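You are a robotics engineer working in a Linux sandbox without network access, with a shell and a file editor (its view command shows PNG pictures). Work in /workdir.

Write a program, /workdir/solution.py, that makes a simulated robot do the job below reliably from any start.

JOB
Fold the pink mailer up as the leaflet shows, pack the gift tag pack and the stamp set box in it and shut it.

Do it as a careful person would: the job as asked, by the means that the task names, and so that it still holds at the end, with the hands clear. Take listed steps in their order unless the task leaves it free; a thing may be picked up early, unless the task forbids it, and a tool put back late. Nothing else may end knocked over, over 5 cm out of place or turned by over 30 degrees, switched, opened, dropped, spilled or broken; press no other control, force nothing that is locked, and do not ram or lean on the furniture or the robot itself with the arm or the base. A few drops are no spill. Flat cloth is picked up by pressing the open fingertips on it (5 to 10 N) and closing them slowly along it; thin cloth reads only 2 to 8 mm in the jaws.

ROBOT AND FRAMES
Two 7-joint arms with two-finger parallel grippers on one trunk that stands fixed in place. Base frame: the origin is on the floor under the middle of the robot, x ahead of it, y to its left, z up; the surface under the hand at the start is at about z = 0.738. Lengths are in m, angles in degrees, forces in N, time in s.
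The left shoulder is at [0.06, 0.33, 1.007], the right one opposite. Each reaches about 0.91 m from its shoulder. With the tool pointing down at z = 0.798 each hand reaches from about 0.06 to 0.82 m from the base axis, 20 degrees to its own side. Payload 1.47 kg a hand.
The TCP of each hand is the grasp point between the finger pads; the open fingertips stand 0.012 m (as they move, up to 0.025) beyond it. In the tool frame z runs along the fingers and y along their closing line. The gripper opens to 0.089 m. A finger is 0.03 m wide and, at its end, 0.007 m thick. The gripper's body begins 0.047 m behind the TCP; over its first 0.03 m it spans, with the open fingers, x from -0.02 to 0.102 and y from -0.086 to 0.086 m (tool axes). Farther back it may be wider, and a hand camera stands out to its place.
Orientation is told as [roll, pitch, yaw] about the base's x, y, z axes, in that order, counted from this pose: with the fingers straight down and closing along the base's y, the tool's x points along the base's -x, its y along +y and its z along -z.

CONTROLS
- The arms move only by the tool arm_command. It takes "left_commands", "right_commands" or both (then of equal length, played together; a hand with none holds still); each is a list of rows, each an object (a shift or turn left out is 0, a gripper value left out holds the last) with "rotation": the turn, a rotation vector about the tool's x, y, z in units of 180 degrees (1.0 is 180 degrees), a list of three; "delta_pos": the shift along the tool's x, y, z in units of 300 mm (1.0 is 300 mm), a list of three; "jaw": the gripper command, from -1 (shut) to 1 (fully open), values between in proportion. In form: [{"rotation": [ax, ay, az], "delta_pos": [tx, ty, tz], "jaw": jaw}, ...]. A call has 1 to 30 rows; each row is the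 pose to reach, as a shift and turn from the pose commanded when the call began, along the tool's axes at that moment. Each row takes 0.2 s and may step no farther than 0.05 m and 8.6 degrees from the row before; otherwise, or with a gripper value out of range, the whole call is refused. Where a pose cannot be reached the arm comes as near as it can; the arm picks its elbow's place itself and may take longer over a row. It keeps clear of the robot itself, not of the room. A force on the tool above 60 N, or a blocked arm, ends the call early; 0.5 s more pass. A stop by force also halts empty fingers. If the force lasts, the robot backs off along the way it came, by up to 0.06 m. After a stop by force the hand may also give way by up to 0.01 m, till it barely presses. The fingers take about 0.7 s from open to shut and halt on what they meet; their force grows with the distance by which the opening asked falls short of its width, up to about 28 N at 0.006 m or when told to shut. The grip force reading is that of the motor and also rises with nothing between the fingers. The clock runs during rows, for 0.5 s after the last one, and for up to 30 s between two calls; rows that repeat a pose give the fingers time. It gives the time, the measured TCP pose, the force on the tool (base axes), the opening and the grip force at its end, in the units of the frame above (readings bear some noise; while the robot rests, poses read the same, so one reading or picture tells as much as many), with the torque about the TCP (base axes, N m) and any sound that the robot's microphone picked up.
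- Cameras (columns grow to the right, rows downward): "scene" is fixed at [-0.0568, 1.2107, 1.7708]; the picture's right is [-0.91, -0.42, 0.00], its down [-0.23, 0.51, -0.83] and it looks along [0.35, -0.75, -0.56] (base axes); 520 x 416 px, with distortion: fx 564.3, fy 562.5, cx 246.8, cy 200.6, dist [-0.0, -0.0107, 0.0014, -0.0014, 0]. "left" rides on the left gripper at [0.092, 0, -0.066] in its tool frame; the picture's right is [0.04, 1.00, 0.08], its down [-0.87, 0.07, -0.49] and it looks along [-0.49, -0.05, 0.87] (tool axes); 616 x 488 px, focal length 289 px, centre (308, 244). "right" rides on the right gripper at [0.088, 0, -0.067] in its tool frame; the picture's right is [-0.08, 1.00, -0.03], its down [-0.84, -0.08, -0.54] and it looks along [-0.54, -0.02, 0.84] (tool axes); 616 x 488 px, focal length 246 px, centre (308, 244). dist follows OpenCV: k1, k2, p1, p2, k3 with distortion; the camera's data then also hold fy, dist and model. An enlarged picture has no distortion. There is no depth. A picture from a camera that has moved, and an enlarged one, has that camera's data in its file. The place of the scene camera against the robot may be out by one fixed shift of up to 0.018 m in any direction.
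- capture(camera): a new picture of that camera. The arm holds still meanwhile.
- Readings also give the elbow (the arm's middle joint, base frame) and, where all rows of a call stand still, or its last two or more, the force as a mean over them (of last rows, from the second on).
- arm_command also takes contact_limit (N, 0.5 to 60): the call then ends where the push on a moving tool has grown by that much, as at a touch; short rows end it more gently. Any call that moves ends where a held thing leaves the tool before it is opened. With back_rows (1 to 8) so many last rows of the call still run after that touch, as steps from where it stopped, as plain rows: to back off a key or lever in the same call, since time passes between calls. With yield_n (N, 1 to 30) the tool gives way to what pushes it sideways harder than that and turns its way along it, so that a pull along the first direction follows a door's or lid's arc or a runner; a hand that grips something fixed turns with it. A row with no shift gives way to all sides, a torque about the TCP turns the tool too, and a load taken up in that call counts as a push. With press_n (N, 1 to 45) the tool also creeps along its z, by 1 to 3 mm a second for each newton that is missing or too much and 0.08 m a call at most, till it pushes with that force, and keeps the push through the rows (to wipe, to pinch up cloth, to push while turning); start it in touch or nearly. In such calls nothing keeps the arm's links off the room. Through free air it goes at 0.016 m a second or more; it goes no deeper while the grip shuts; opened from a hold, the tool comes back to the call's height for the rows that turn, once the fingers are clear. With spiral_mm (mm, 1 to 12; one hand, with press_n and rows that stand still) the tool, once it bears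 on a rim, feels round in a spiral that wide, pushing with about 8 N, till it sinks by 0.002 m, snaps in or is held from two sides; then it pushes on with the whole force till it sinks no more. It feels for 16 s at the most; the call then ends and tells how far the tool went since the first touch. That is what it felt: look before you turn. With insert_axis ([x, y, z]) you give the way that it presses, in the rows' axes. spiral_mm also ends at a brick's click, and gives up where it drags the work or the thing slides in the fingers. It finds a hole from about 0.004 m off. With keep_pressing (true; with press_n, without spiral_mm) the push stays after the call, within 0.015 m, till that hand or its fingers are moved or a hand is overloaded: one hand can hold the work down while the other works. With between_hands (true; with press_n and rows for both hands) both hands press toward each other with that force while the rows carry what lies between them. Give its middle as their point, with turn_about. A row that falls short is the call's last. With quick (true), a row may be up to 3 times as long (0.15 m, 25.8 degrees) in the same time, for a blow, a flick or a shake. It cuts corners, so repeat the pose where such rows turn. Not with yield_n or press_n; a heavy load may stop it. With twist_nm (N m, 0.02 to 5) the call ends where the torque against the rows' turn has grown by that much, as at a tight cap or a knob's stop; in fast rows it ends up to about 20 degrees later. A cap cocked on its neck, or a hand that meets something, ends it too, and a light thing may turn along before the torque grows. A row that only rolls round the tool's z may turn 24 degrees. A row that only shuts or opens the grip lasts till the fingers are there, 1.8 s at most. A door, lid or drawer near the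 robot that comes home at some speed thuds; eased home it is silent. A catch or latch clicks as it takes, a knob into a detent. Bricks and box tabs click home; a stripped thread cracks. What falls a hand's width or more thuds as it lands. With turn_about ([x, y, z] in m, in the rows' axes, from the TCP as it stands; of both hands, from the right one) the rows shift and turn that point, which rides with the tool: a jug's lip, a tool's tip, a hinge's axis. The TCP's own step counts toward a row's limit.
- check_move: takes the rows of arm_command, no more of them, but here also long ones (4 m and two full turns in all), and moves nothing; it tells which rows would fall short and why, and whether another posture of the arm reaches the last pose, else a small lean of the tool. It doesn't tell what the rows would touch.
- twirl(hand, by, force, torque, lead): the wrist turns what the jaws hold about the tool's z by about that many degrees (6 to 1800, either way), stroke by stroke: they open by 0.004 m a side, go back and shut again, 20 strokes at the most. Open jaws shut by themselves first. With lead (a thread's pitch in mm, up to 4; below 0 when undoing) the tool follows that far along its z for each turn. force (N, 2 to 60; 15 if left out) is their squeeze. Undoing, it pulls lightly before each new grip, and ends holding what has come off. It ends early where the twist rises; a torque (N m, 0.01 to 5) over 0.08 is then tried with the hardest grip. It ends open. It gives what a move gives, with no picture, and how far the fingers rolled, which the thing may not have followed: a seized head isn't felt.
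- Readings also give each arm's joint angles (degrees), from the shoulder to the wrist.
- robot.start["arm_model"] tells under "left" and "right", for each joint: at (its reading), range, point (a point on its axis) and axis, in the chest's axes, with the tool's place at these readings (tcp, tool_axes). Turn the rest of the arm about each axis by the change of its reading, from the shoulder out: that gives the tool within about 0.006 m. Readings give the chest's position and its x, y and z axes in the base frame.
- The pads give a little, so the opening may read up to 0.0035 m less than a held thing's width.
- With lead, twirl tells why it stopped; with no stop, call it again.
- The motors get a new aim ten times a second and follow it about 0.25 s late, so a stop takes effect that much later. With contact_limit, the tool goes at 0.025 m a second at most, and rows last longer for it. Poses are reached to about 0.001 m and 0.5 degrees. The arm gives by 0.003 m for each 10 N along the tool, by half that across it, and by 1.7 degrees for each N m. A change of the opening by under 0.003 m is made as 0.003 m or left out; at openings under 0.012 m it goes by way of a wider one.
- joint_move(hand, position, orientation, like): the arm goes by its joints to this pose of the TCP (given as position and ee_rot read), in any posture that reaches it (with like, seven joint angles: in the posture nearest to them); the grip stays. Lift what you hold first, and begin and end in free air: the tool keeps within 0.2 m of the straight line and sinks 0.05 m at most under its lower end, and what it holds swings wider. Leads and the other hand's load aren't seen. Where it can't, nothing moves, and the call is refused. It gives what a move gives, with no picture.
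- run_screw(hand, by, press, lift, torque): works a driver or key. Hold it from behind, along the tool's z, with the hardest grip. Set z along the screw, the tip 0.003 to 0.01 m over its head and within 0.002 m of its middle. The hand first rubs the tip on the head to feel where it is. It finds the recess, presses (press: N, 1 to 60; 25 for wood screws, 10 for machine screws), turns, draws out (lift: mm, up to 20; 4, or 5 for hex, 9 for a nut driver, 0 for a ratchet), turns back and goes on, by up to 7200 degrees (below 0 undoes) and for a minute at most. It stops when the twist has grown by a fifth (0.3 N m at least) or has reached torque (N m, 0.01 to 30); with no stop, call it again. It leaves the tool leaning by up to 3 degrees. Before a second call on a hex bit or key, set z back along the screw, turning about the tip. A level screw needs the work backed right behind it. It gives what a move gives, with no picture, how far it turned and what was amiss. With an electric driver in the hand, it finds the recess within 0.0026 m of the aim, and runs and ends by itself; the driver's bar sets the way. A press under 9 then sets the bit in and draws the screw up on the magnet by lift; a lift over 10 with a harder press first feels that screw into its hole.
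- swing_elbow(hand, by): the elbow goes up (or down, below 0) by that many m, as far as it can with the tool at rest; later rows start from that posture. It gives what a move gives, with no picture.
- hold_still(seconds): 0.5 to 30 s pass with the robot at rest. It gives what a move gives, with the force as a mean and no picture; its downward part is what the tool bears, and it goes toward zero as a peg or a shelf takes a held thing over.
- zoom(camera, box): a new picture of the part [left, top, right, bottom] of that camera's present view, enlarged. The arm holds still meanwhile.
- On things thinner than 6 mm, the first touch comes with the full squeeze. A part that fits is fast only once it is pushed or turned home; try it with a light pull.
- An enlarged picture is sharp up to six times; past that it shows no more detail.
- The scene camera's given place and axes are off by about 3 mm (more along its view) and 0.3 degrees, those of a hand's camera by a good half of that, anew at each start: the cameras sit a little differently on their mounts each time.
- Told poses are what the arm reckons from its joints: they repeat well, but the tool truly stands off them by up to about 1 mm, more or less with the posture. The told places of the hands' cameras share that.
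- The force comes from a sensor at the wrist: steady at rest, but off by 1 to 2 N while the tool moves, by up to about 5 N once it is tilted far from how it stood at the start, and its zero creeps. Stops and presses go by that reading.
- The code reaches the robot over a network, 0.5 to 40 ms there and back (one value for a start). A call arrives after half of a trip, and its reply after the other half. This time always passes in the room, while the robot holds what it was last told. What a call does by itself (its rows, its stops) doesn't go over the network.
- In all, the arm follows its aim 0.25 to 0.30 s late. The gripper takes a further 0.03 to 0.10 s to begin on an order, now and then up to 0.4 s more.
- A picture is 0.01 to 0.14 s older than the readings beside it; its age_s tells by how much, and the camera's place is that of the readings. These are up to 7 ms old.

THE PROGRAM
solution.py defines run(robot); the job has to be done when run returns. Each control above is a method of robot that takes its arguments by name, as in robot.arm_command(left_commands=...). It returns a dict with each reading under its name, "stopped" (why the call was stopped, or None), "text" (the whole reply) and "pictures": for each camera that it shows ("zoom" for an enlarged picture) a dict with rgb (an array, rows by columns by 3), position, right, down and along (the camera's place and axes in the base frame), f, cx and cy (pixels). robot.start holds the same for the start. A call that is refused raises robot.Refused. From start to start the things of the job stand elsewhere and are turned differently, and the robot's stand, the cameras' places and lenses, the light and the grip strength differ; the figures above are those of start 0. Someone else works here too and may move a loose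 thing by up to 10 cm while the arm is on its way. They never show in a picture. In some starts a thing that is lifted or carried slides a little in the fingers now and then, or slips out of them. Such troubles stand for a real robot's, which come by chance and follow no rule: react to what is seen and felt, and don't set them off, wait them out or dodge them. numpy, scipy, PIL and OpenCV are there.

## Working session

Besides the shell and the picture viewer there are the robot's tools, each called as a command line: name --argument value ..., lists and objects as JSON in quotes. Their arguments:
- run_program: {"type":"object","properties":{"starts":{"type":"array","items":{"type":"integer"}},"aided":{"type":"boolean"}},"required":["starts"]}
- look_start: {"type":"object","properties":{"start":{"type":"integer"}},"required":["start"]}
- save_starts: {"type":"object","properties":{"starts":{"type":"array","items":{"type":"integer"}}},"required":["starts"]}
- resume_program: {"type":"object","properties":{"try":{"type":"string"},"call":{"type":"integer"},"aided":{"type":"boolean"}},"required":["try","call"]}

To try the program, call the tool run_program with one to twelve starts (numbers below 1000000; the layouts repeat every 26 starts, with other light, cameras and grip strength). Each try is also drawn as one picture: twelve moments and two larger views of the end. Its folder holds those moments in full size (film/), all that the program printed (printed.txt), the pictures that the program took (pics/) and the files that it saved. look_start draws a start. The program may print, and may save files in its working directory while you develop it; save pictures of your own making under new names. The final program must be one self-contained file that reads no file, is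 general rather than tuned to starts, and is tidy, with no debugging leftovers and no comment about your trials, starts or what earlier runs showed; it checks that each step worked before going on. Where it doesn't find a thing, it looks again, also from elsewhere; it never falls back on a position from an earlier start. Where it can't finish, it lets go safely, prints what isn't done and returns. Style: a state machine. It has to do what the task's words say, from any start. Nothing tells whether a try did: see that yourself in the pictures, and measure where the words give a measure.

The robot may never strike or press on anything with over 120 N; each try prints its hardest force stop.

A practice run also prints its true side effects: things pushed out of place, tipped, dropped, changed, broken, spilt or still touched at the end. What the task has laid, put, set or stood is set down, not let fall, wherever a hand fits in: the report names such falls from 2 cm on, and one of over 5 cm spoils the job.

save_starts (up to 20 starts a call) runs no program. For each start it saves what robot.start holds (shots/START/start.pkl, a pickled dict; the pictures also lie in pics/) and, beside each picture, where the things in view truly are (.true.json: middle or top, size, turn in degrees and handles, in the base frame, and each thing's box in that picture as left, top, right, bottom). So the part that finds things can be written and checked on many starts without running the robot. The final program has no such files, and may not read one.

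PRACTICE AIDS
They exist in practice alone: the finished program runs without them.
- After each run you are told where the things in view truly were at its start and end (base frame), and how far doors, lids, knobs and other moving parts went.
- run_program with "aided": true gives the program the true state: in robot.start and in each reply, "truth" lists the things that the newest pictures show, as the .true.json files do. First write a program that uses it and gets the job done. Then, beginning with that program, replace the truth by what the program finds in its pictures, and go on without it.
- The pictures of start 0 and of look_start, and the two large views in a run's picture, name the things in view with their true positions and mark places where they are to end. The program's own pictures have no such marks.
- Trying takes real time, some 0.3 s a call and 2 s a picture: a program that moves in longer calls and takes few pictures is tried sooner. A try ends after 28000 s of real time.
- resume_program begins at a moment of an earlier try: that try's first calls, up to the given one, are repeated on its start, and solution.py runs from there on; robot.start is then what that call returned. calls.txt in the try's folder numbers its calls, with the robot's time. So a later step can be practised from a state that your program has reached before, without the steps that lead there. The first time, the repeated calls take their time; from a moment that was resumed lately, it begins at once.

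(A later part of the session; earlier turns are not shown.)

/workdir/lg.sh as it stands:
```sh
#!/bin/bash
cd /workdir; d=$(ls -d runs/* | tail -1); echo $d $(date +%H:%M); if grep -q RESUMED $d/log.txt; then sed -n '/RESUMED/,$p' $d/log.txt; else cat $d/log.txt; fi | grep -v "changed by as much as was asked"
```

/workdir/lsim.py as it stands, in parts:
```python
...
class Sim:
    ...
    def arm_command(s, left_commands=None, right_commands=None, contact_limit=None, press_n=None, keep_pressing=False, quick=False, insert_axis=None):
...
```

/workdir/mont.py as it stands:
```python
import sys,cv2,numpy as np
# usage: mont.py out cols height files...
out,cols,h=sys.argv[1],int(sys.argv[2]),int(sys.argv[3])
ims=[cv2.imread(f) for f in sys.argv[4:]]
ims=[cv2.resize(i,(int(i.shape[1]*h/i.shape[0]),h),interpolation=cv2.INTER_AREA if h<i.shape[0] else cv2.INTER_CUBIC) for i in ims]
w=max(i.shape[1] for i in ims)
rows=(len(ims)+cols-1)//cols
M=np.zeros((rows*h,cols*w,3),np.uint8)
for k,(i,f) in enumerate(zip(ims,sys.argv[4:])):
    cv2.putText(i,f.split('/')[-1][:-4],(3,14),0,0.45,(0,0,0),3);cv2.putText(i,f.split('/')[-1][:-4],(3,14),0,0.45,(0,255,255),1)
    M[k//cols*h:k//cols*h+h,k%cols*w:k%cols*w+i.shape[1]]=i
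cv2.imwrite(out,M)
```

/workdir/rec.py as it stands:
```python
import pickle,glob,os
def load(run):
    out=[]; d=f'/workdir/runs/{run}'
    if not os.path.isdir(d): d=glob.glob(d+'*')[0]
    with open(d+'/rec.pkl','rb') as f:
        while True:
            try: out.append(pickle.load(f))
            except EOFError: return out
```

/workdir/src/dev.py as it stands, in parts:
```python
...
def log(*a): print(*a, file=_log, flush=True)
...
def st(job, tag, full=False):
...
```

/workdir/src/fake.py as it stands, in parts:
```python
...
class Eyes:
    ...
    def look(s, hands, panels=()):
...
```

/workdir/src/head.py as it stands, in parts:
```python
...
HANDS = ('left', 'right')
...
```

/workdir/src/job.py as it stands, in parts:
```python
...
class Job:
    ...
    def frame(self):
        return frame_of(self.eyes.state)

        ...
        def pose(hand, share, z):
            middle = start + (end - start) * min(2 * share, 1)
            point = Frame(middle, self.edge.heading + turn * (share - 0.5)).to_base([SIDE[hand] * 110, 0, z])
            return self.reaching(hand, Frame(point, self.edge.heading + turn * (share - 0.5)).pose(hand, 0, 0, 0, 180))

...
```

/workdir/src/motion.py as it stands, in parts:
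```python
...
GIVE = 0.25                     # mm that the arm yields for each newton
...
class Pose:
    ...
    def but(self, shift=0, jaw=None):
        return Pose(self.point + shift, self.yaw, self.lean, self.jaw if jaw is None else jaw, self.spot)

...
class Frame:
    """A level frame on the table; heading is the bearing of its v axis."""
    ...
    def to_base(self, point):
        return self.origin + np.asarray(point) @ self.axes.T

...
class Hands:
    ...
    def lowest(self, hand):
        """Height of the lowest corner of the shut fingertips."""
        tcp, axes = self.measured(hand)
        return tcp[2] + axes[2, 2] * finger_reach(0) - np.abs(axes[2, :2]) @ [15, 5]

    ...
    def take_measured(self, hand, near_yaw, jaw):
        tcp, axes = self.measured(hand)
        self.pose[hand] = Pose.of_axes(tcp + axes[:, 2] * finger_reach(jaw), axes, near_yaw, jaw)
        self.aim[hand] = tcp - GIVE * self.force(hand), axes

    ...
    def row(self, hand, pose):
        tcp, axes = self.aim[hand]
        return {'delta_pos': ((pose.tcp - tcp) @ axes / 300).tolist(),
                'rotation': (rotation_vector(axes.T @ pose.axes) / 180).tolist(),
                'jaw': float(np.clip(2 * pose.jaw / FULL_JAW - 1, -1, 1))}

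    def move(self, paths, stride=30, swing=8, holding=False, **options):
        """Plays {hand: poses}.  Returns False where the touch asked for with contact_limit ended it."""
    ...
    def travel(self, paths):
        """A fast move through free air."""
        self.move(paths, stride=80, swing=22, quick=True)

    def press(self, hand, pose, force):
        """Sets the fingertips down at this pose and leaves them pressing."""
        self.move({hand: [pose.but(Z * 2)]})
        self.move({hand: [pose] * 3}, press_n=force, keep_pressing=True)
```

run_program --starts '[6,10,1]' --aided true

```text
start 6: the program ran to its end; ended at 30 s after 25 calls; force stops 0; side effects: swap box hangs over the edge; picture: runs/031_start6/film.png
truly, at the start (base frame, m): pink mailer middle [0.48, 0.185, 0.739], turned -28.0 degrees; gift tag pack middle [0.38, 0.506, 0.746], turned 77.0 degrees; pink mailer inside top [0.482, 0.188, 0.741], turned -28.0 degrees; stamp set box middle [0.528, -0.073, 0.746], turned -127.0 degrees; pink mailer right front ear middle [0.537, 0.06, 0.739], turned to -0.0 degrees (shut 90.0, open 0.0); pink mailer left lid wing middle [0.472, 0.38, 0.739], turned to 0.0 degrees (shut 90.0, open 0.0); pink mailer left back ear middle [0.423, 0.309, 0.739], turned to 0.0 degrees (shut 90.0, open 0.0); pink mailer front wall middle [0.44, 0.111, 0.739], turned to 0.0 degrees (shut 90.0, open 0.0); pink mailer lid middle [0.559, 0.333, 0.739], turned to -0.0 degrees (shut 90.0, open 0.0); pink mailer back wall middle [0.52, 0.259, 0.739], turned to -0.0 degrees (shut 90.0, open 0.0); pink mailer left outer wall middle [0.375, 0.241, 0.739], turned to -0.0 degrees (shut 90.0, open 0.0); pink mailer left wall top middle [0.345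, 0.257, 0.739], turned to 0.0 degrees (shut 90.0, open 0.0); pink mailer tuck flap middle [0.596, 0.402, 0.739], turned to -0.0 degrees (shut 90.0, open 0.0); pink mailer left inner wall middle [0.316, 0.273, 0.739], turned to 0.0 degrees (shut 90.0, open 0.0); pink mailer right outer wall middle [0.585, 0.129, 0.739], turned to -0.0 degrees (shut 90.0, open 0.0); pink mailer right wall top middle [0.615, 0.113, 0.739], turned to 0.0 degrees (shut 90.0, open 0.0)
truly, at the end (base frame, m): pink mailer middle [0.29, 0.224, 0.739], turned -89.0 degrees; gift tag pack middle [0.38, 0.506, 0.746], turned 77.0 degrees; pink mailer inside top [0.294, 0.224, 0.741], turned -89.0 degrees; stamp set box middle [0.528, -0.073, 0.746], turned -127.0 degrees; pink mailer right front ear middle [0.209, 0.114, 0.739], turned to 0.1 degrees (shut 90.0, open 0.0); pink mailer front wall middle [0.206, 0.223, 0.739], turned to 0.0 degrees (shut 90.0, open 0.0); pink mailer left outer wall middle [0.288, 0.343, 0.739], turned to -0.0 degrees (shut 90.0, open 0.0); pink mailer right outer wall middle [0.292, 0.105, 0.739], turned to -0.0 degrees (shut 90.0, open 0.0); pink mailer left wall top middle [0.288, 0.377, 0.739], turned to 0.1 degrees (shut 90.0, open 0.0); pink mailer left back ear middle [0.372, 0.334, 0.739], turned to 0.0 degrees (shut 90.0, open 0.0); pink mailer left inner wall middle [0.287, 0.41, 0.739], turned to 0.0 degrees (shut 90.0, open 0.0); pink mailer right wall top middle [0.293, 0.071, 0.739], turned to 0.1 degrees (shut 90.0, open 0.0); pink mailer left front ear middle [0.206, 0.331, 0.739], turned to 0.0 degrees (shut 90.0, open 0.0); pink mailer right inner wall middle [0.294, 0.038, 0.739], turned to 0.0 degrees (shut 90.0, open 0.0); pink mailer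 back wall middle [0.375, 0.226, 0.739], turned to -0.0 degrees (shut 90.0, open 0.0); pink mailer left lid wing middle [0.457, 0.326, 0.739], turned to 0.1 degrees (shut 90.0, open 0.0)
truly, parts that move: pink mailer right front ear turns from 90 (shut) to 0 (open) degrees: -0 at the start, -0 to 0.1 on the way, 0.1 at the end; pink mailer left lid wing turns from 90 (shut) to 0 (open) degrees: 0 at the start, 0 to 0.1 on the way, 0.1 at the end; pink mailer left back ear turns from 90 (shut) to 0 (open) degrees: 0 at the start, 0 to 0 on the way, 0 at the end; pink mailer front wall turns from 90 (shut) to 0 (open) degrees: 0 at the start, 0 to 0 on the way, 0 at the end; pink mailer lid turns from 90 (shut) to 0 (open) degrees: -0 at the start, -0 to -0 on the way, 0 at the end; pink mailer back wall turns from 90 (shut) to 0 (open) degrees: -0 at the start, -0 to -0 on the way, -0 at the end; pink mailer left outer wall turns from 90 (shut) to 0 (open) degrees: -0 at the start, -0 to -0 on the way, -0 at the end; pink mailer left wall top turns from 90 (shut) to 0 (open) degrees: 0 at the start, 0 to 0.1 on the way, 0.1 at the end

start 10: the program ran to its end; ended at 16 s after 11 calls; force stops 1, the hardest at 60 N; side effects: none; picture: runs/031_start10/film.png
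truly, at the start (base frame, m): pink mailer middle [0.684, 0.129, 0.742], turned 67.0 degrees; gift tag pack middle [0.649, -0.167, 0.748], turned 44.0 degrees; pink mailer inside top [0.68, 0.13, 0.743], turned 67.0 degrees; stamp set box middle [0.543, 0.376, 0.749], turned -17.0 degrees; pink mailer tuck flap middle [0.457, 0.224, 0.742], turned to -0.0 degrees (shut 90.0, open 0.0); glue bottle middle [0.584, -0.387, 0.828], turned -172.0 degrees; pink mailer lid middle [0.53, 0.193, 0.742], turned to -0.0 degrees (shut 90.0, open 0.0); pink mailer right lid wing middle [0.568, 0.285, 0.742], turned to 0.0 degrees (shut 90.0, open 0.0); pink mailer left lid wing middle [0.491, 0.102, 0.742], turned to 0.0 degrees (shut 90.0, open 0.0); pink mailer back wall middle [0.606, 0.161, 0.742], turned to -0.0 degrees (shut 90.0, open 0.0); pink mailer right back ear middle [0.65, 0.261, 0.742], turned to 0.0 degrees (shut 90.0, open 0.0)
truly, at the end (base frame, m): pink mailer middle [0.684, 0.126, 0.742], turned 65.0 degrees; gift tag pack middle [0.649, -0.167, 0.748], turned 44.0 degrees; pink mailer inside top [0.68, 0.128, 0.743], turned 65.0 degrees; stamp set box middle [0.543, 0.376, 0.749], turned -17.0 degrees; pink mailer left back ear middle [0.563, 0.062, 0.742], turned to 0.0 degrees (shut 90.0, open 0.0); pink mailer right back ear middle [0.654, 0.259, 0.742], turned to 0.1 degrees (shut 90.0, open 0.0); pink mailer back wall middle [0.607, 0.161, 0.742], turned to 0.0 degrees (shut 90.0, open 0.0); pink mailer left wall top middle [0.62, -0.013, 0.742], turned to 0.3 degrees (shut 90.0, open 0.0); pink mailer left outer wall middle [0.634, 0.018, 0.742], turned to 0.0 degrees (shut 90.0, open 0.0); pink mailer left inner wall middle [0.606, -0.043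, 0.742], turned to -0.0 degrees (shut 90.0, open 0.0); pink mailer right outer wall middle [0.734, 0.234, 0.742], turned to 0.0 degrees (shut 90.0, open 0.0); pink mailer right lid wing middle [0.573, 0.287, 0.742], turned to 0.1 degrees (shut 90.0, open 0.0); pink mailer left lid wing middle [0.49, 0.106, 0.742], turned to 0.1 degrees (shut 90.0, open 0.0); pink mailer lid middle [0.532, 0.196, 0.742], turned to 0.0 degrees (shut 90.0, open 0.0); pink mailer right wall top middle [0.748, 0.265, 0.742], turned to -0.0 degrees (shut 90.0, open 0.0); pink mailer right inner wall middle [0.762, 0.295, 0.742], turned to -0.0 degrees (shut 90.0, open 0.0)
truly, parts that move: pink mailer tuck flap turns from 90 (shut) to 0 (open) degrees: -0 at the start, -0 to -0 on the way, 0 at the end; pink mailer lid turns from 90 (shut) to 0 (open) degrees: -0 at the start, -0 to -0 on the way, 0 at the end; pink mailer right lid wing turns from 90 (shut) to 0 (open) degrees: 0 at the start, 0 to 0.1 on the way, 0.1 at the end; pink mailer left lid wing turns from 90 (shut) to 0 (open) degrees: 0 at the start, 0 to 0.1 on the way, 0.1 at the end; pink mailer back wall turns from 90 (shut) to 0 (open) degrees: -0 at the start, -0 to -0 on the way, 0 at the end; pink mailer right back ear turns from 90 (shut) to 0 (open) degrees: 0 at the start, 0 to 0.1 on the way, 0.1 at the end; pink mailer left back ear turns from 90 (shut) to 0 (open) degrees: 0 at the start, 0 to 0 on the way, 0 at the end; pink mailer left inner wall turns from 90 (shut) to 0 (open) degrees: 0 at the start, 0 to 0 on the way, -0 at the end

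start 1: the program ran to its end; ended at 33 s after 26 calls; force stops 0; side effects: swap box hangs over the edge; picture: runs/031_start1/film.png
truly, at the start (base frame, m): pink mailer middle [0.556, -0.149, 0.74], turned -10.0 degrees; gift tag pack middle [0.514, 0.158, 0.748], turned -67.0 degrees; pink mailer inside top [0.557, -0.145, 0.742], turned -10.0 degrees; stamp set box middle [0.399, -0.398, 0.748], turned 104.0 degrees; pink mailer tuck flap middle [0.599, 0.094, 0.74], turned to -0.0 degrees (shut 90.0, open 0.0); pink mailer left lid wing middle [0.487, 0.034, 0.74], turned to 0.0 degrees (shut 90.0, open 0.0); pink mailer lid middle [0.585, 0.016, 0.74], turned to -0.0 degrees (shut 90.0, open 0.0); pink mailer left front ear middle [0.435, -0.212, 0.74], turned to -0.0 degrees (shut 90.0, open 0.0); pink mailer back wall middle [0.571, -0.065, 0.74], turned to -0.0 degrees (shut 90.0, open 0.0); pink mailer left back ear middle [0.464, -0.048, 0.74], turned to 0.0 degrees (shut 90.0, open 0.0); pink mailer right lid wing middle [0.683, 0.0, 0.74], turned to 0.0 degrees (shut 90.0, open 0.0); pink mailer front wall middle [0.542, -0.232, 0.74], turned to 0.0 degrees (shut 90.0, open 0.0); glue bottle middle [0.512, -0.55, 0.826], turned -128.0 degrees; pink mailer left outer wall middle [0.439, -0.128, 0.74], turned to -0.0 degrees (shut 90.0, open 0.0); pink mailer right back ear middle [0.678, -0.085, 0.74], turned to 0.0 degrees (shut 90.0, open 0.0); pink mailer left wall top middle [0.406, -0.122, 0.74], turned to 0.0 degrees (shut 90.0, open 0.0)
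truly, at the end (base frame, m): pink mailer middle [0.293, -0.106, 0.74], turned -90.0 degrees; gift tag pack middle [0.514, 0.158, 0.748], turned -67.0 degrees; pink mailer inside top [0.297, -0.106, 0.742], turned -90.0 degrees; stamp set box middle [0.399, -0.398, 0.748], turned 104.0 degrees; pink mailer front wall middle [0.209, -0.106, 0.74], turned to 0.0 degrees (shut 90.0, open 0.0); pink mailer left front ear middle [0.21, 0.002, 0.74], turned to 0.0 degrees (shut 90.0, open 0.0); pink mailer right outer wall middle [0.293, -0.225, 0.741], turned to 0.0 degrees (shut 90.0, open 0.0); pink mailer right wall top middle [0.293, -0.259, 0.741], turned to 0.1 degrees (shut 90.0, open 0.0); pink mailer right back ear middle [0.376, -0.215, 0.741], turned to 0.0 degrees (shut 90.0, open 0.0); pink mailer right front ear middle [0.21, -0.215, 0.741], turned to 0.1 degrees (shut 90.0, open 0.0); pink mailer right inner wall middle [0.293, -0.293, 0.741], turned to 0.0 degrees (shut 90.0, open 0.0); pink mailer left outer wall middle [0.293, 0.013, 0.74], turned to -0.0 degrees (shut 90.0, open 0.0); pink mailer back wall middle [0.378, -0.107, 0.741], turned to -0.0 degrees (shut 90.0, open 0.0); pink mailer left wall top middle [0.293, 0.046, 0.74], turned to 0.1 degrees (shut 90.0, open 0.0); pink mailer right lid wing middle [0.461, -0.206, 0.741], turned to 0.1 degrees (shut 90.0, open 0.0); pink mailer left inner wall middle [0.293, 0.08, 0.741], turned to -0.0 degrees (shut 90.0, open 0.0)
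truly, parts that move: pink mailer tuck flap turns from 90 (shut) to 0 (open) degrees: -0 at the start, -0 to -0 on the way, -0 at the end; pink mailer left lid wing turns from 90 (shut) to 0 (open) degrees: 0 at the start, 0 to 0.1 on the way, 0.1 at the end; pink mailer lid turns from 90 (shut) to 0 (open) degrees: -0 at the start, -0 to 0.1 on the way, 0.1 at the end; pink mailer left front ear turns from 90 (shut) to 0 (open) degrees: -0 at the start, -0 to -0 on the way, 0 at the end; pink mailer back wall turns from 90 (shut) to 0 (open) degrees: -0 at the start, -0.1 to -0 on the way, -0 at the end; pink mailer left back ear turns from 90 (shut) to 0 (open) degrees: 0 at the start, 0 to 0 on the way, 0 at the end; pink mailer right lid wing turns from 90 (shut) to 0 (open) degrees: 0 at the start, 0 to 0.1 on the way, 0.1 at the end; pink mailer front wall turns from 90 (shut) to 0 (open) degrees: 0 at the start, 0 to 0 on the way, 0 at the end
```

```bash
cd /workdir; for s in 6 10 1; do echo "== $s"; cut -c1-330 runs/031_start$s/log.txt; done; python3 - <<'E'
from rec import load
L=load('031_start10')
for n,r in L[-4:]:
    if 'left_position' in r: print(n,r['time_s'],[r[h+k] for h in ('left','right') for k in ('_position','_ee_rot','_wrist_force')])
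E
```

```text
== 6
edge [202.4 222.7 737.3] 0.5
#11 17s slid L:F(-4 0 9)e(0 0 0) R:F(3 -1 9)e(0 0 0) M(343 216 739) -175 t0
touched 737.9 vs 737.3
#20 26s slid L:F(-1 -3 12)e(0 0 0) R:F(2 4 10)e(0 0 0) M(292 224 739) -179 t0
touched 737.6 vs 737.3
EXC Trouble('the right hand fell short of its place') ['run:869', 'run:832', 'fold_front_wall:627', 'travel:240', 'move:222']
real time 52
== 10
edge [425.7 112.6 740.3] 9.0
EXC Trouble('stopped in row 24 (right hand): the force on the tool passed its limit at 60 N (the readings are from after the stop); the commanded pose is now the measured one') ['run:869', 'run:831', 'line_up:595', 'slide:580', 'move:231']
real time 25
== 1
edge [ 206.9 -104.1  738.3] 0.0
#12 18s slid L:F(-2 2 9)e(0 0 0) R:F(3 -2 10)e(0 0 0) M(343 -124 741) -167 t0
touched 739.3 vs 738.3
#21 28s slid L:F(-1 -2 10)e(0 0 0) R:F(4 3 9)e(0 0 0) M(293 -107 740) -180 t0
touched 739.2 vs 738.3
EXC Trouble('the left hand fell short of its place') ['run:869', 'run:832', 'fold_front_wall:627', 'travel:240', 'move:222']
real time 60
arm_command 10.5 [[0.5779, 0.2101, 0.7725], [0.1, 0.0, -130.5], [0.1, -0.4, 0.6], [0.7369, 0.063, 0.7719], [8.7, 23.4, -128.8], [1.0, 0.1, 4.0]]
arm_command 16.0 [[0.6406, 0.2156, 0.7665], [0.0, -0.2, 153.0], [-0.2, -0.9, 1.6], [0.5496, 0.0229, 0.7654], [-0.2, 0.7, 153.1], [-1.4, 0.5, 2.5]]
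```

```bash
cd /workdir && tail -n 3 runs/031_start10/calls.txt | cut -c1-600; ls runs/031_start10/film; python3 mont.py pics/m.png 3 330 $(ls runs/031_start10/film/* | sed -n 8,13p)
```

```text
9 9.3 s capture
10 10.5 s arm_command
11 16.0 s arm_command
00_0s.png
01_0s.png
02_7s.png
03_7s.png
04_7s.png
05_7s.png
06_16s.png
07_16s.png
08_16s.png
09_16s.png
10_16s.png
11_16s.png
```

View /workdir/pics/m.png

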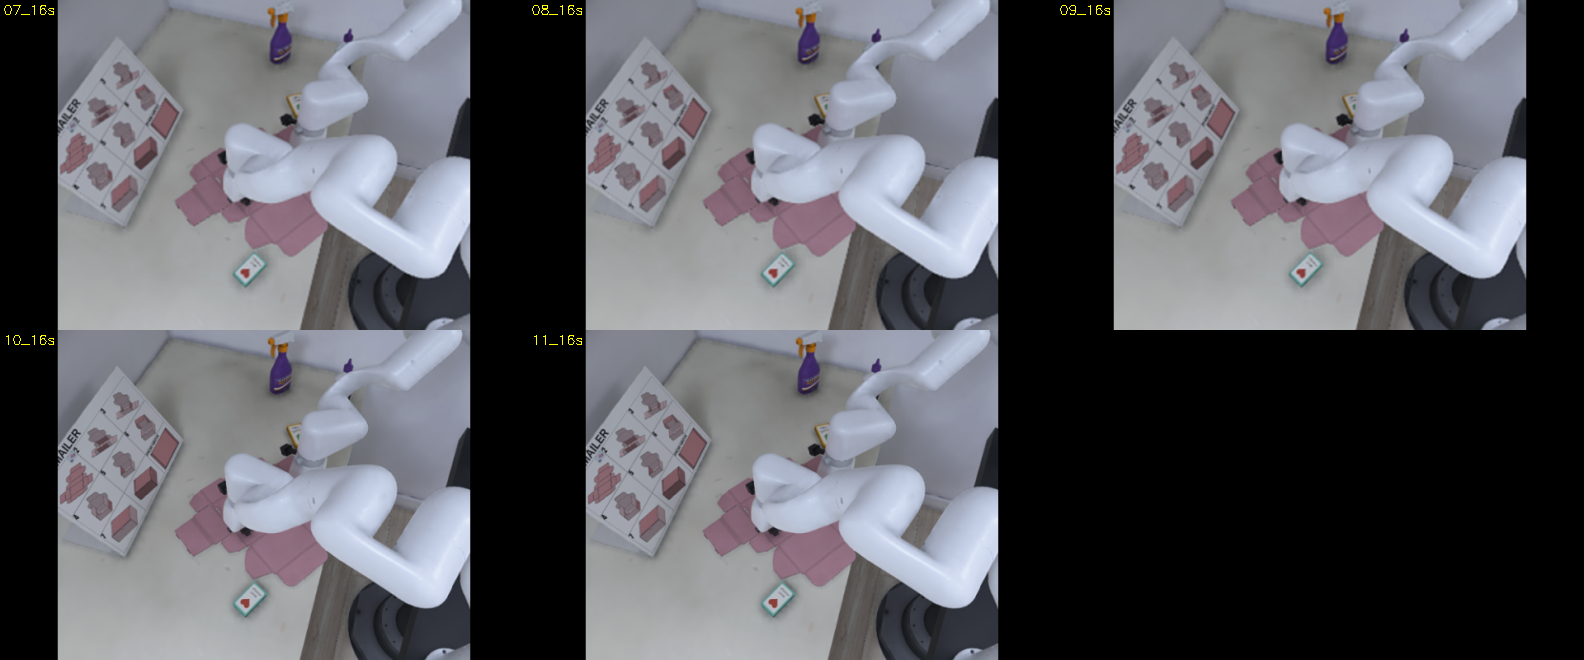

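```bash
cd /workdir && cat > src/x.py <<'E'
def run(robot):
    J = Job(robot); H = J.hands; J.eyes.look(HANDS); z0 = J.eyes.state['z']
    for tag, N, how in (('flat', 10, {}), ('flat', 25, {}), ('flat', 4, {}), ('corner', 10, dict(near=20, spot=(-15, 0, 0))), ('open30', 10, dict(jaw=30)), ('open60', 10, dict(jaw=60)), ('open30c', 10, dict(jaw=30, near=20, spot=(-15, 0, 0))), ('out', 10, dict(out=20)), ('c45', 10, dict(near=45, spot=(-15, 0, 0)))):
        J.eyes.look(['left']); c = J.frame.to_base([0, -70, 0]); way = -1 if c[0] > 590 else 1
        P = lambda d, z: {h: [Frame(c + X * d * way, 0).pose(h, 80, 0, z, 180, **how)] for h in HANDS}
        H.travel(P(0, 30)); H.move(P(0, 5)); rep = lambda p, n: {h: v * n for h, v in p.items()}
        try:
            H.move(rep(P(0, 5), 6), press_n=N, keep_pressing=True); st(J, f'{tag} {N} down z{H.lowest("left") - z0:.1f} {H.lowest("right") - z0:.1f}')
            for k in range(2):
                H.move({h: [H.pose[h].but(X * way * 15 - Z * GIVE * N)] for h in HANDS}, stride=5, press_n=N, keep_pressing=True); st(J, '   slid')
        except Trouble as e: log(e)
        H.move(P(30, 60))
E
./mk.sh "src/head.py src/dev.py src/motion.py src/model.py src/vision.py src/fake.py src/job.py src/x.py"
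```

```text
(no output)
```

run_program --starts '[10]' --aided true

```text
start 10: the program ran to its end; ended at 11 s after 9 calls; force stops 0; side effects: none; picture: runs/032_start10/film.png
truly, at the start (base frame, m): pink mailer middle [0.684, 0.129, 0.742], turned 67.0 degrees; gift tag pack middle [0.649, -0.167, 0.748], turned 44.0 degrees; pink mailer inside top [0.68, 0.13, 0.743], turned 67.0 degrees; stamp set box middle [0.543, 0.376, 0.749], turned -17.0 degrees; pink mailer tuck flap middle [0.457, 0.224, 0.742], turned to -0.0 degrees (shut 90.0, open 0.0); glue bottle middle [0.584, -0.387, 0.828], turned -172.0 degrees; pink mailer lid middle [0.53, 0.193, 0.742], turned to -0.0 degrees (shut 90.0, open 0.0); pink mailer right lid wing middle [0.568, 0.285, 0.742], turned to 0.0 degrees (shut 90.0, open 0.0); pink mailer left lid wing middle [0.491, 0.102, 0.742], turned to 0.0 degrees (shut 90.0, open 0.0); pink mailer back wall middle [0.606, 0.161, 0.742], turned to -0.0 degrees (shut 90.0, open 0.0); pink mailer right back ear middle [0.65, 0.261, 0.742], turned to 0.0 degrees (shut 90.0, open 0.0)
truly, at the end (base frame, m): pink mailer middle [0.682, 0.128, 0.742], turned 67.0 degrees; gift tag pack middle [0.649, -0.167, 0.748], turned 44.0 degrees; pink mailer inside top [0.678, 0.13, 0.743], turned 67.0 degrees; stamp set box middle [0.543, 0.376, 0.749], turned -17.0 degrees; pink mailer left back ear middle [0.563, 0.06, 0.742], turned to 0.0 degrees (shut 90.0, open 0.0); pink mailer right lid wing middle [0.566, 0.285, 0.742], turned to 0.0 degrees (shut 90.0, open 0.0); pink mailer right back ear middle [0.647, 0.261, 0.742], turned to 0.0 degrees (shut 90.0, open 0.0); pink mailer lid middle [0.527,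 0.193, 0.742], turned to -0.0 degrees (shut 90.0, open 0.0); pink mailer left outer wall middle [0.635, 0.019, 0.742], turned to 0.0 degrees (shut 90.0, open 0.0); pink mailer back wall middle [0.604, 0.161, 0.742], turned to -0.0 degrees (shut 90.0, open 0.0); pink mailer left wall top middle [0.622, -0.013, 0.742], turned to -0.0 degrees (shut 90.0, open 0.0); pink mailer left lid wing middle [0.488, 0.102, 0.742], turned to 0.0 degrees (shut 90.0, open 0.0); pink mailer left inner wall middle [0.609, -0.043, 0.742], turned to -0.0 degrees (shut 90.0, open 0.0); pink mailer tuck flap middle [0.454, 0.224, 0.742], turned to 0.0 degrees (shut 90.0, open 0.0); pink mailer right outer wall middle [0.728, 0.238, 0.742], turned to 0.0 degrees (shut 90.0, open 0.0); pink mailer left front ear middle [0.716, -0.004, 0.742], turned to 0.0 degrees (shut 90.0, open 0.0)
truly, parts that move: pink mailer tuck flap turns from 90 (shut) to 0 (open) degrees: -0 at the start, -0 to -0 on the way, 0 at the end; pink mailer lid turns from 90 (shut) to 0 (open) degrees: -0 at the start, -0 to -0 on the way, -0 at the end; pink mailer right lid wing turns from 90 (shut) to 0 (open) degrees: 0 at the start, 0 to 0 on the way, 0 at the end; pink mailer left lid wing turns from 90 (shut) to 0 (open) degrees: 0 at the start, 0 to 0 on the way, 0 at the end; pink mailer back wall turns from 90 (shut) to 0 (open) degrees: -0 at the start, -0 to -0 on the way, -0 at the end; pink mailer right back ear turns from 90 (shut) to 0 (open) degrees: 0 at the start, 0 to 0 on the way, 0 at the end; pink mailer left back ear turns from 90 (shut) to 0 (open) degrees: 0 at the start, 0 to 0 on the way, 0 at the end; pink mailer left outer wall turns from 90 (shut) to 0 (open) degrees: -0 at the start, -0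 to -0 on the way, 0 at the end
```

```bash
cd /workdir && ./lg.sh | cut -c1-140
```

```text
runs/032_start10 06:26
#6 7s flat 10 down z2.6 3.8 L:F(2 -4 10)e(0 0 0) R:F(2 -2 10)e(0 0 0) M(684 129 742) -23 t0
#7 8s    slid L:F(-2 5 9)e(0 0 0) R:F(-3 5 10)e(0 0 0) M(684 128 742) -23 t0
#8 10s    slid L:F(-2 6 11)e(0 0 0) R:F(-3 6 11)e(0 0 0) M(682 128 742) -23 t0
EXC Trouble('the right hand fell short of its place') ['run:870', 'run:838', 'move:222']
real time 13
```

```bash
cd /workdir && python3 - <<'E'
from rec import load
L=load('032_start10')
for n,r in L[-6:]:
    if 'left_position' in r: print(n,r['time_s'],[r[h+k] for h in ('left','right') for k in ('_position','_wrist_force')], [l for l in r['text'].split('\n') if not l.startswith(('left_','right_','chest','time'))])
E
```

```text
arm_command 3.4 [[0.6199, 0.2352, 0.7951], [0.0, -0.1, 0.5], [0.6215, 0.0749, 0.7954], [-0.3, 0.3, -0.1]] ["left joints allow a turn about the tool's z of: [220.0, -200.0]", "right joints allow a turn about the tool's z of: [130.0, -230.0]"]
arm_command 5.0 [[0.6198, 0.236, 0.7691], [0.2, -0.5, 0.6], [0.6188, 0.078, 0.769], [-0.6, -0.2, 0.3]] ["left joints allow a turn about the tool's z of: [220.0, -200.0]", "right joints allow a turn about the tool's z of: [130.0, -230.0]"]
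arm_command 6.8 [[0.6196, 0.236, 0.7669], [-4.3, 0.1, 9.8], [0.619, 0.0776, 0.7681], [-2.9, -1.3, 10.4]] ["left joints allow a turn about the tool's z of: [220.0, -200.0]", "right joints allow a turn about the tool's z of: [130.0, -230.0]"]
arm_command 8.1 [[0.609, 0.236, 0.7672], [5.8, -0.1, 9.4], [0.6099, 0.0758, 0.7684], [6.0, 0.2, 9.6]] ["left joints allow a turn about the tool's z of: [220.0, -200.0]", "right joints allow a turn about the tool's z of: [150.0, -230.0]"]
arm_command 9.5 [[0.5963, 0.2363, 0.7671], [6.1, -0.1, 11.0], [0.5971, 0.0756, 0.7683], [6.5, 0.2, 10.7]] ["left joints allow a turn about the tool's z of: [220.0, -200.0]", "right joints allow a turn about the tool's z of: [150.0, -240.0]"]
arm_command 11.2 [[0.5853, 0.2362, 0.8188], [0.3, -0.5, 0.3], [0.5852, 0.0774, 0.8154], [0.1, 0.1, -0.1]] ["left joints allow a turn about the tool's z of: [180.0, -200.0]", "right joints allow a turn about the tool's z of: [130.0, -240.0]"]
```

```bash
cd /workdir
python3 - <<'E'
s=open('src/motion.py').read()
s=s.replace('''        self.move({hand: [pose] * 3}, press_n=force, keep_pressing=True)
''','''        self.move({hand: [pose] * 3}, press_n=force, keep_pressing=True)

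    def lift(self, *hands):
        """Takes pressing hands off the work.  How far the arms had yielded shows only then."""
        goals = {hand: self.pose[hand].but(Z * 22) for hand in hands}
        self.reply = self.robot.arm_command(**{f'{hand}_commands': [self.row(hand, goals[hand])] * 3 for hand in hands})
        for hand in hands:
            self.take_measured(hand, goals[hand].yaw, goals[hand].jaw)
''')
open('src/motion.py','w').write(s)
s=open('src/x.py').read()
s=s.replace("H.move(P(30, 60))","H.lift(*HANDS)").replace("('flat', 10, {}), ","")
open('src/x.py','w').write(s)
E
./mk.sh "src/head.py src/dev.py src/motion.py src/model.py src/vision.py src/fake.py src/job.py src/x.py"
```

```text
(no output)
```

run_program --starts '[10]' --aided true

```text
start 10: the program ran to its end; ended at 66 s after 60 calls; force stops 0; side effects: none; picture: runs/033_start10/film.png
truly, at the start (base frame, m): pink mailer middle [0.684, 0.129, 0.742], turned 67.0 degrees; gift tag pack middle [0.649, -0.167, 0.748], turned 44.0 degrees; pink mailer inside top [0.68, 0.13, 0.743], turned 67.0 degrees; stamp set box middle [0.543, 0.376, 0.749], turned -17.0 degrees; pink mailer tuck flap middle [0.457, 0.224, 0.742], turned to -0.0 degrees (shut 90.0, open 0.0); glue bottle middle [0.584, -0.387, 0.828], turned -172.0 degrees; pink mailer lid middle [0.53, 0.193, 0.742], turned to -0.0 degrees (shut 90.0, open 0.0); pink mailer right lid wing middle [0.568, 0.285, 0.742], turned to 0.0 degrees (shut 90.0, open 0.0); pink mailer left lid wing middle [0.491, 0.102, 0.742], turned to 0.0 degrees (shut 90.0, open 0.0); pink mailer back wall middle [0.606, 0.161, 0.742], turned to -0.0 degrees (shut 90.0, open 0.0); pink mailer right back ear middle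 [0.65, 0.261, 0.742], turned to 0.0 degrees (shut 90.0, open 0.0)
truly, at the end (base frame, m): pink mailer middle [0.644, 0.129, 0.742], turned 68.0 degrees; gift tag pack middle [0.649, -0.167, 0.748], turned 44.0 degrees; pink mailer inside top [0.641, 0.13, 0.743], turned 68.0 degrees; stamp set box middle [0.543, 0.376, 0.749], turned -17.0 degrees; pink mailer right back ear middle [0.609, 0.261, 0.742], turned to 0.0 degrees (shut 90.0, open 0.0); pink mailer left outer wall middle [0.599, 0.019, 0.742], turned to 0.0 degrees (shut 90.0, open 0.0); pink mailer left back ear middle [0.526, 0.06, 0.742], turned to 0.0 degrees (shut 90.0, open 0.0); pink mailer back wall middle [0.566, 0.161, 0.742], turned to -0.0 degrees (shut 90.0, open 0.0); pink mailer right outer wall middle [0.69, 0.239, 0.742], turned to 0.0 degrees (shut 90.0, open 0.0); pink mailer left wall top middle [0.586, -0.013, 0.742], turned to 0.0 degrees (shut 90.0, open 0.0); pink mailer right lid wing middle [0.527, 0.285, 0.742], turned to 0.0 degrees (shut 90.0, open 0.0); pink mailer right wall top middle [0.703, 0.27, 0.742], turned to 0.0 degrees (shut 90.0, open 0.0); pink mailer left front ear middle [0.68, -0.004, 0.742], turned to 0.0 degrees (shut 90.0, open 0.0); pink mailer lid middle [0.49, 0.193, 0.742], turned to 0.0 degrees (shut 90.0, open 0.0); pink mailer left inner wall middle [0.573, -0.043, 0.742], turned to 0.0 degrees (shut 90.0, open 0.0); pink mailer front wall middle [0.722, 0.096, 0.742], turned to 0.0 degrees (shut 90.0, open 0.0)
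truly, parts that move: pink mailer tuck flap turns from 90 (shut) to 0 (open) degrees: -0 at the start, -0 to -0 on the way, 0 at the end; pink mailer lid turns from 90 (shut) to 0 (open) degrees: -0 at the start, -0 to -0 on the way, 0 at the end; pink mailer right lid wing turns from 90 (shut) to 0 (open) degrees: 0 at the start, 0 to 0.1 on the way, 0 at the end; pink mailer left lid wing turns from 90 (shut) to 0 (open) degrees: 0 at the start, 0 to 0.2 on the way, 0.1 at the end; pink mailer back wall turns from 90 (shut) to 0 (open) degrees: -0 at the start, -0 to 0.1 on the way, -0 at the end; pink mailer right back ear turns from 90 (shut) to 0 (open) degrees: 0 at the start, 0 to 0.2 on the way, 0 at the end; pink mailer left back ear turns from 90 (shut) to 0 (open) degrees: 0 at the start, 0 to 0.1 on the way, 0 at the end; pink mailer left outer wall turns from 90 (shut) to 0 (open) degrees: -0 at the start, -0 to 0.1 on the way, 0 at the end
```

```bash
cd /workdir && ./lg.sh | cut -c1-140
```

```text
runs/033_start10 06:31
#6 6s flat 25 down z2.4 3.3 L:F(4 -11 24)e(0 0 0) R:F(12 -5 25)e(0 0 0) M(684 129 742) -23 t0
#7 7s    slid L:F(-5 13 23)e(0 0 0) R:F(-6 12 24)e(0 0 0) M(683 129 742) -23 t0
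#8 8s    slid L:F(-6 15 26)e(0 0 0) R:F(-7 14 27)e(0 0 0) M(677 129 742) -22 t0
#13 13s flat 4 down z2.9 3.8 L:F(0 -1 4)e(0 0 0) R:F(2 -1 5)e(0 0 0) M(675 129 742) -22 t0
#14 14s    slid L:F(-0 2 5)e(0 0 0) R:F(-2 2 4)e(0 0 0) M(674 129 742) -22 t0
#15 15s    slid L:F(-1 2 4)e(0 0 0) R:F(-1 3 5)e(0 0 0) M(674 129 742) -22 t0
#20 21s corner 10 down z2.2 3.5 L:F(2 -5 9)e(0 0 0) R:F(4 -3 9)e(0 0 0) M(674 129 742) -22 t0
#21 22s    slid L:F(-3 7 11)e(0 0 0) R:F(-3 6 12)e(0 0 0) M(674 129 742) -22 t0
#22 24s    slid L:F(-4 8 15)e(0 0 0) R:F(-3 6 14)e(0 0 0) M(673 129 742) -22 t0
#27 29s open30 10 down z3.1 4.1 L:F(1 -4 10)e(0 0 0) R:F(3 -1 10)e(0 0 0) M(672 129 742) -22 t0
#28 31s    slid L:F(-2 5 9)e(0 0 0) R:F(-1 5 9)e(0 0 0) M(666 128 742) -23 t0
#29 32s    slid L:F(-3 6 10)e(0 0 0) R:F(-2 5 11)e(0 0 0) M(656 128 742) -23 t0
#34 37s open60 10 down z-0.9 0.1 L:F(1 -3 9)e(0 0 0) R:F(2 -2 10)e(0 0 0) M(654 128 742) -23 t0
#36 39s    slid L:F(3 -8 15)e(0 0 0) R:F(3 -6 10)e(0 0 0) M(656 128 742) -23 t0
#38 41s    slid L:F(2 -7 14)e(0 0 0) R:F(5 -5 11)e(0 0 0) M(657 128 742) -23 t0
#43 46s open30c 10 down z2.6 3.9 L:F(1 -4 9)e(0 0 0) R:F(5 -3 9)e(0 0 -0) M(657 128 742) -23 t0
#44 47s    slid L:F(-3 6 10)e(0 0 0) R:F(-2 5 12)e(0 0 0) M(654 129 742) -22 t0
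#45 49s    slid L:F(-4 8 16)e(0 0 0) R:F(-2 7 14)e(0 0 0) M(646 129 742) -23 t0
#50 54s out 10 down z1.4 3.3 L:F(-1 -5 9)e(0 0 0) R:F(2 -1 9)e(0 0 0) M(644 129 742) -22 t0
#51 55s    slid L:F(3 -7 12)e(0 0 0) R:F(3 -5 10)e(0 0 0) M(644 129 742) -22 t0
#52 56s    slid L:F(3 -6 12)e(0 0 0) R:F(2 -5 10)e(0 0 0) M(644 129 742) -22 t0
#57 62s c45 10 down z1.8 3.7 L:F(2 -3 8)e(0 0 0) R:F(4 -3 9)e(0 0 0) M(644 129 742) -22 t0
#58 63s    slid L:F(2 -2 5)e(0 0 0) R:F(2 -3 7)e(0 0 0) M(644 129 742) -22 t0
#59 65s    slid L:F(2 -3 6)e(0 0 0) R:F(2 -3 8)e(0 0 0) M(644 129 742) -22 t0
real time 85
```

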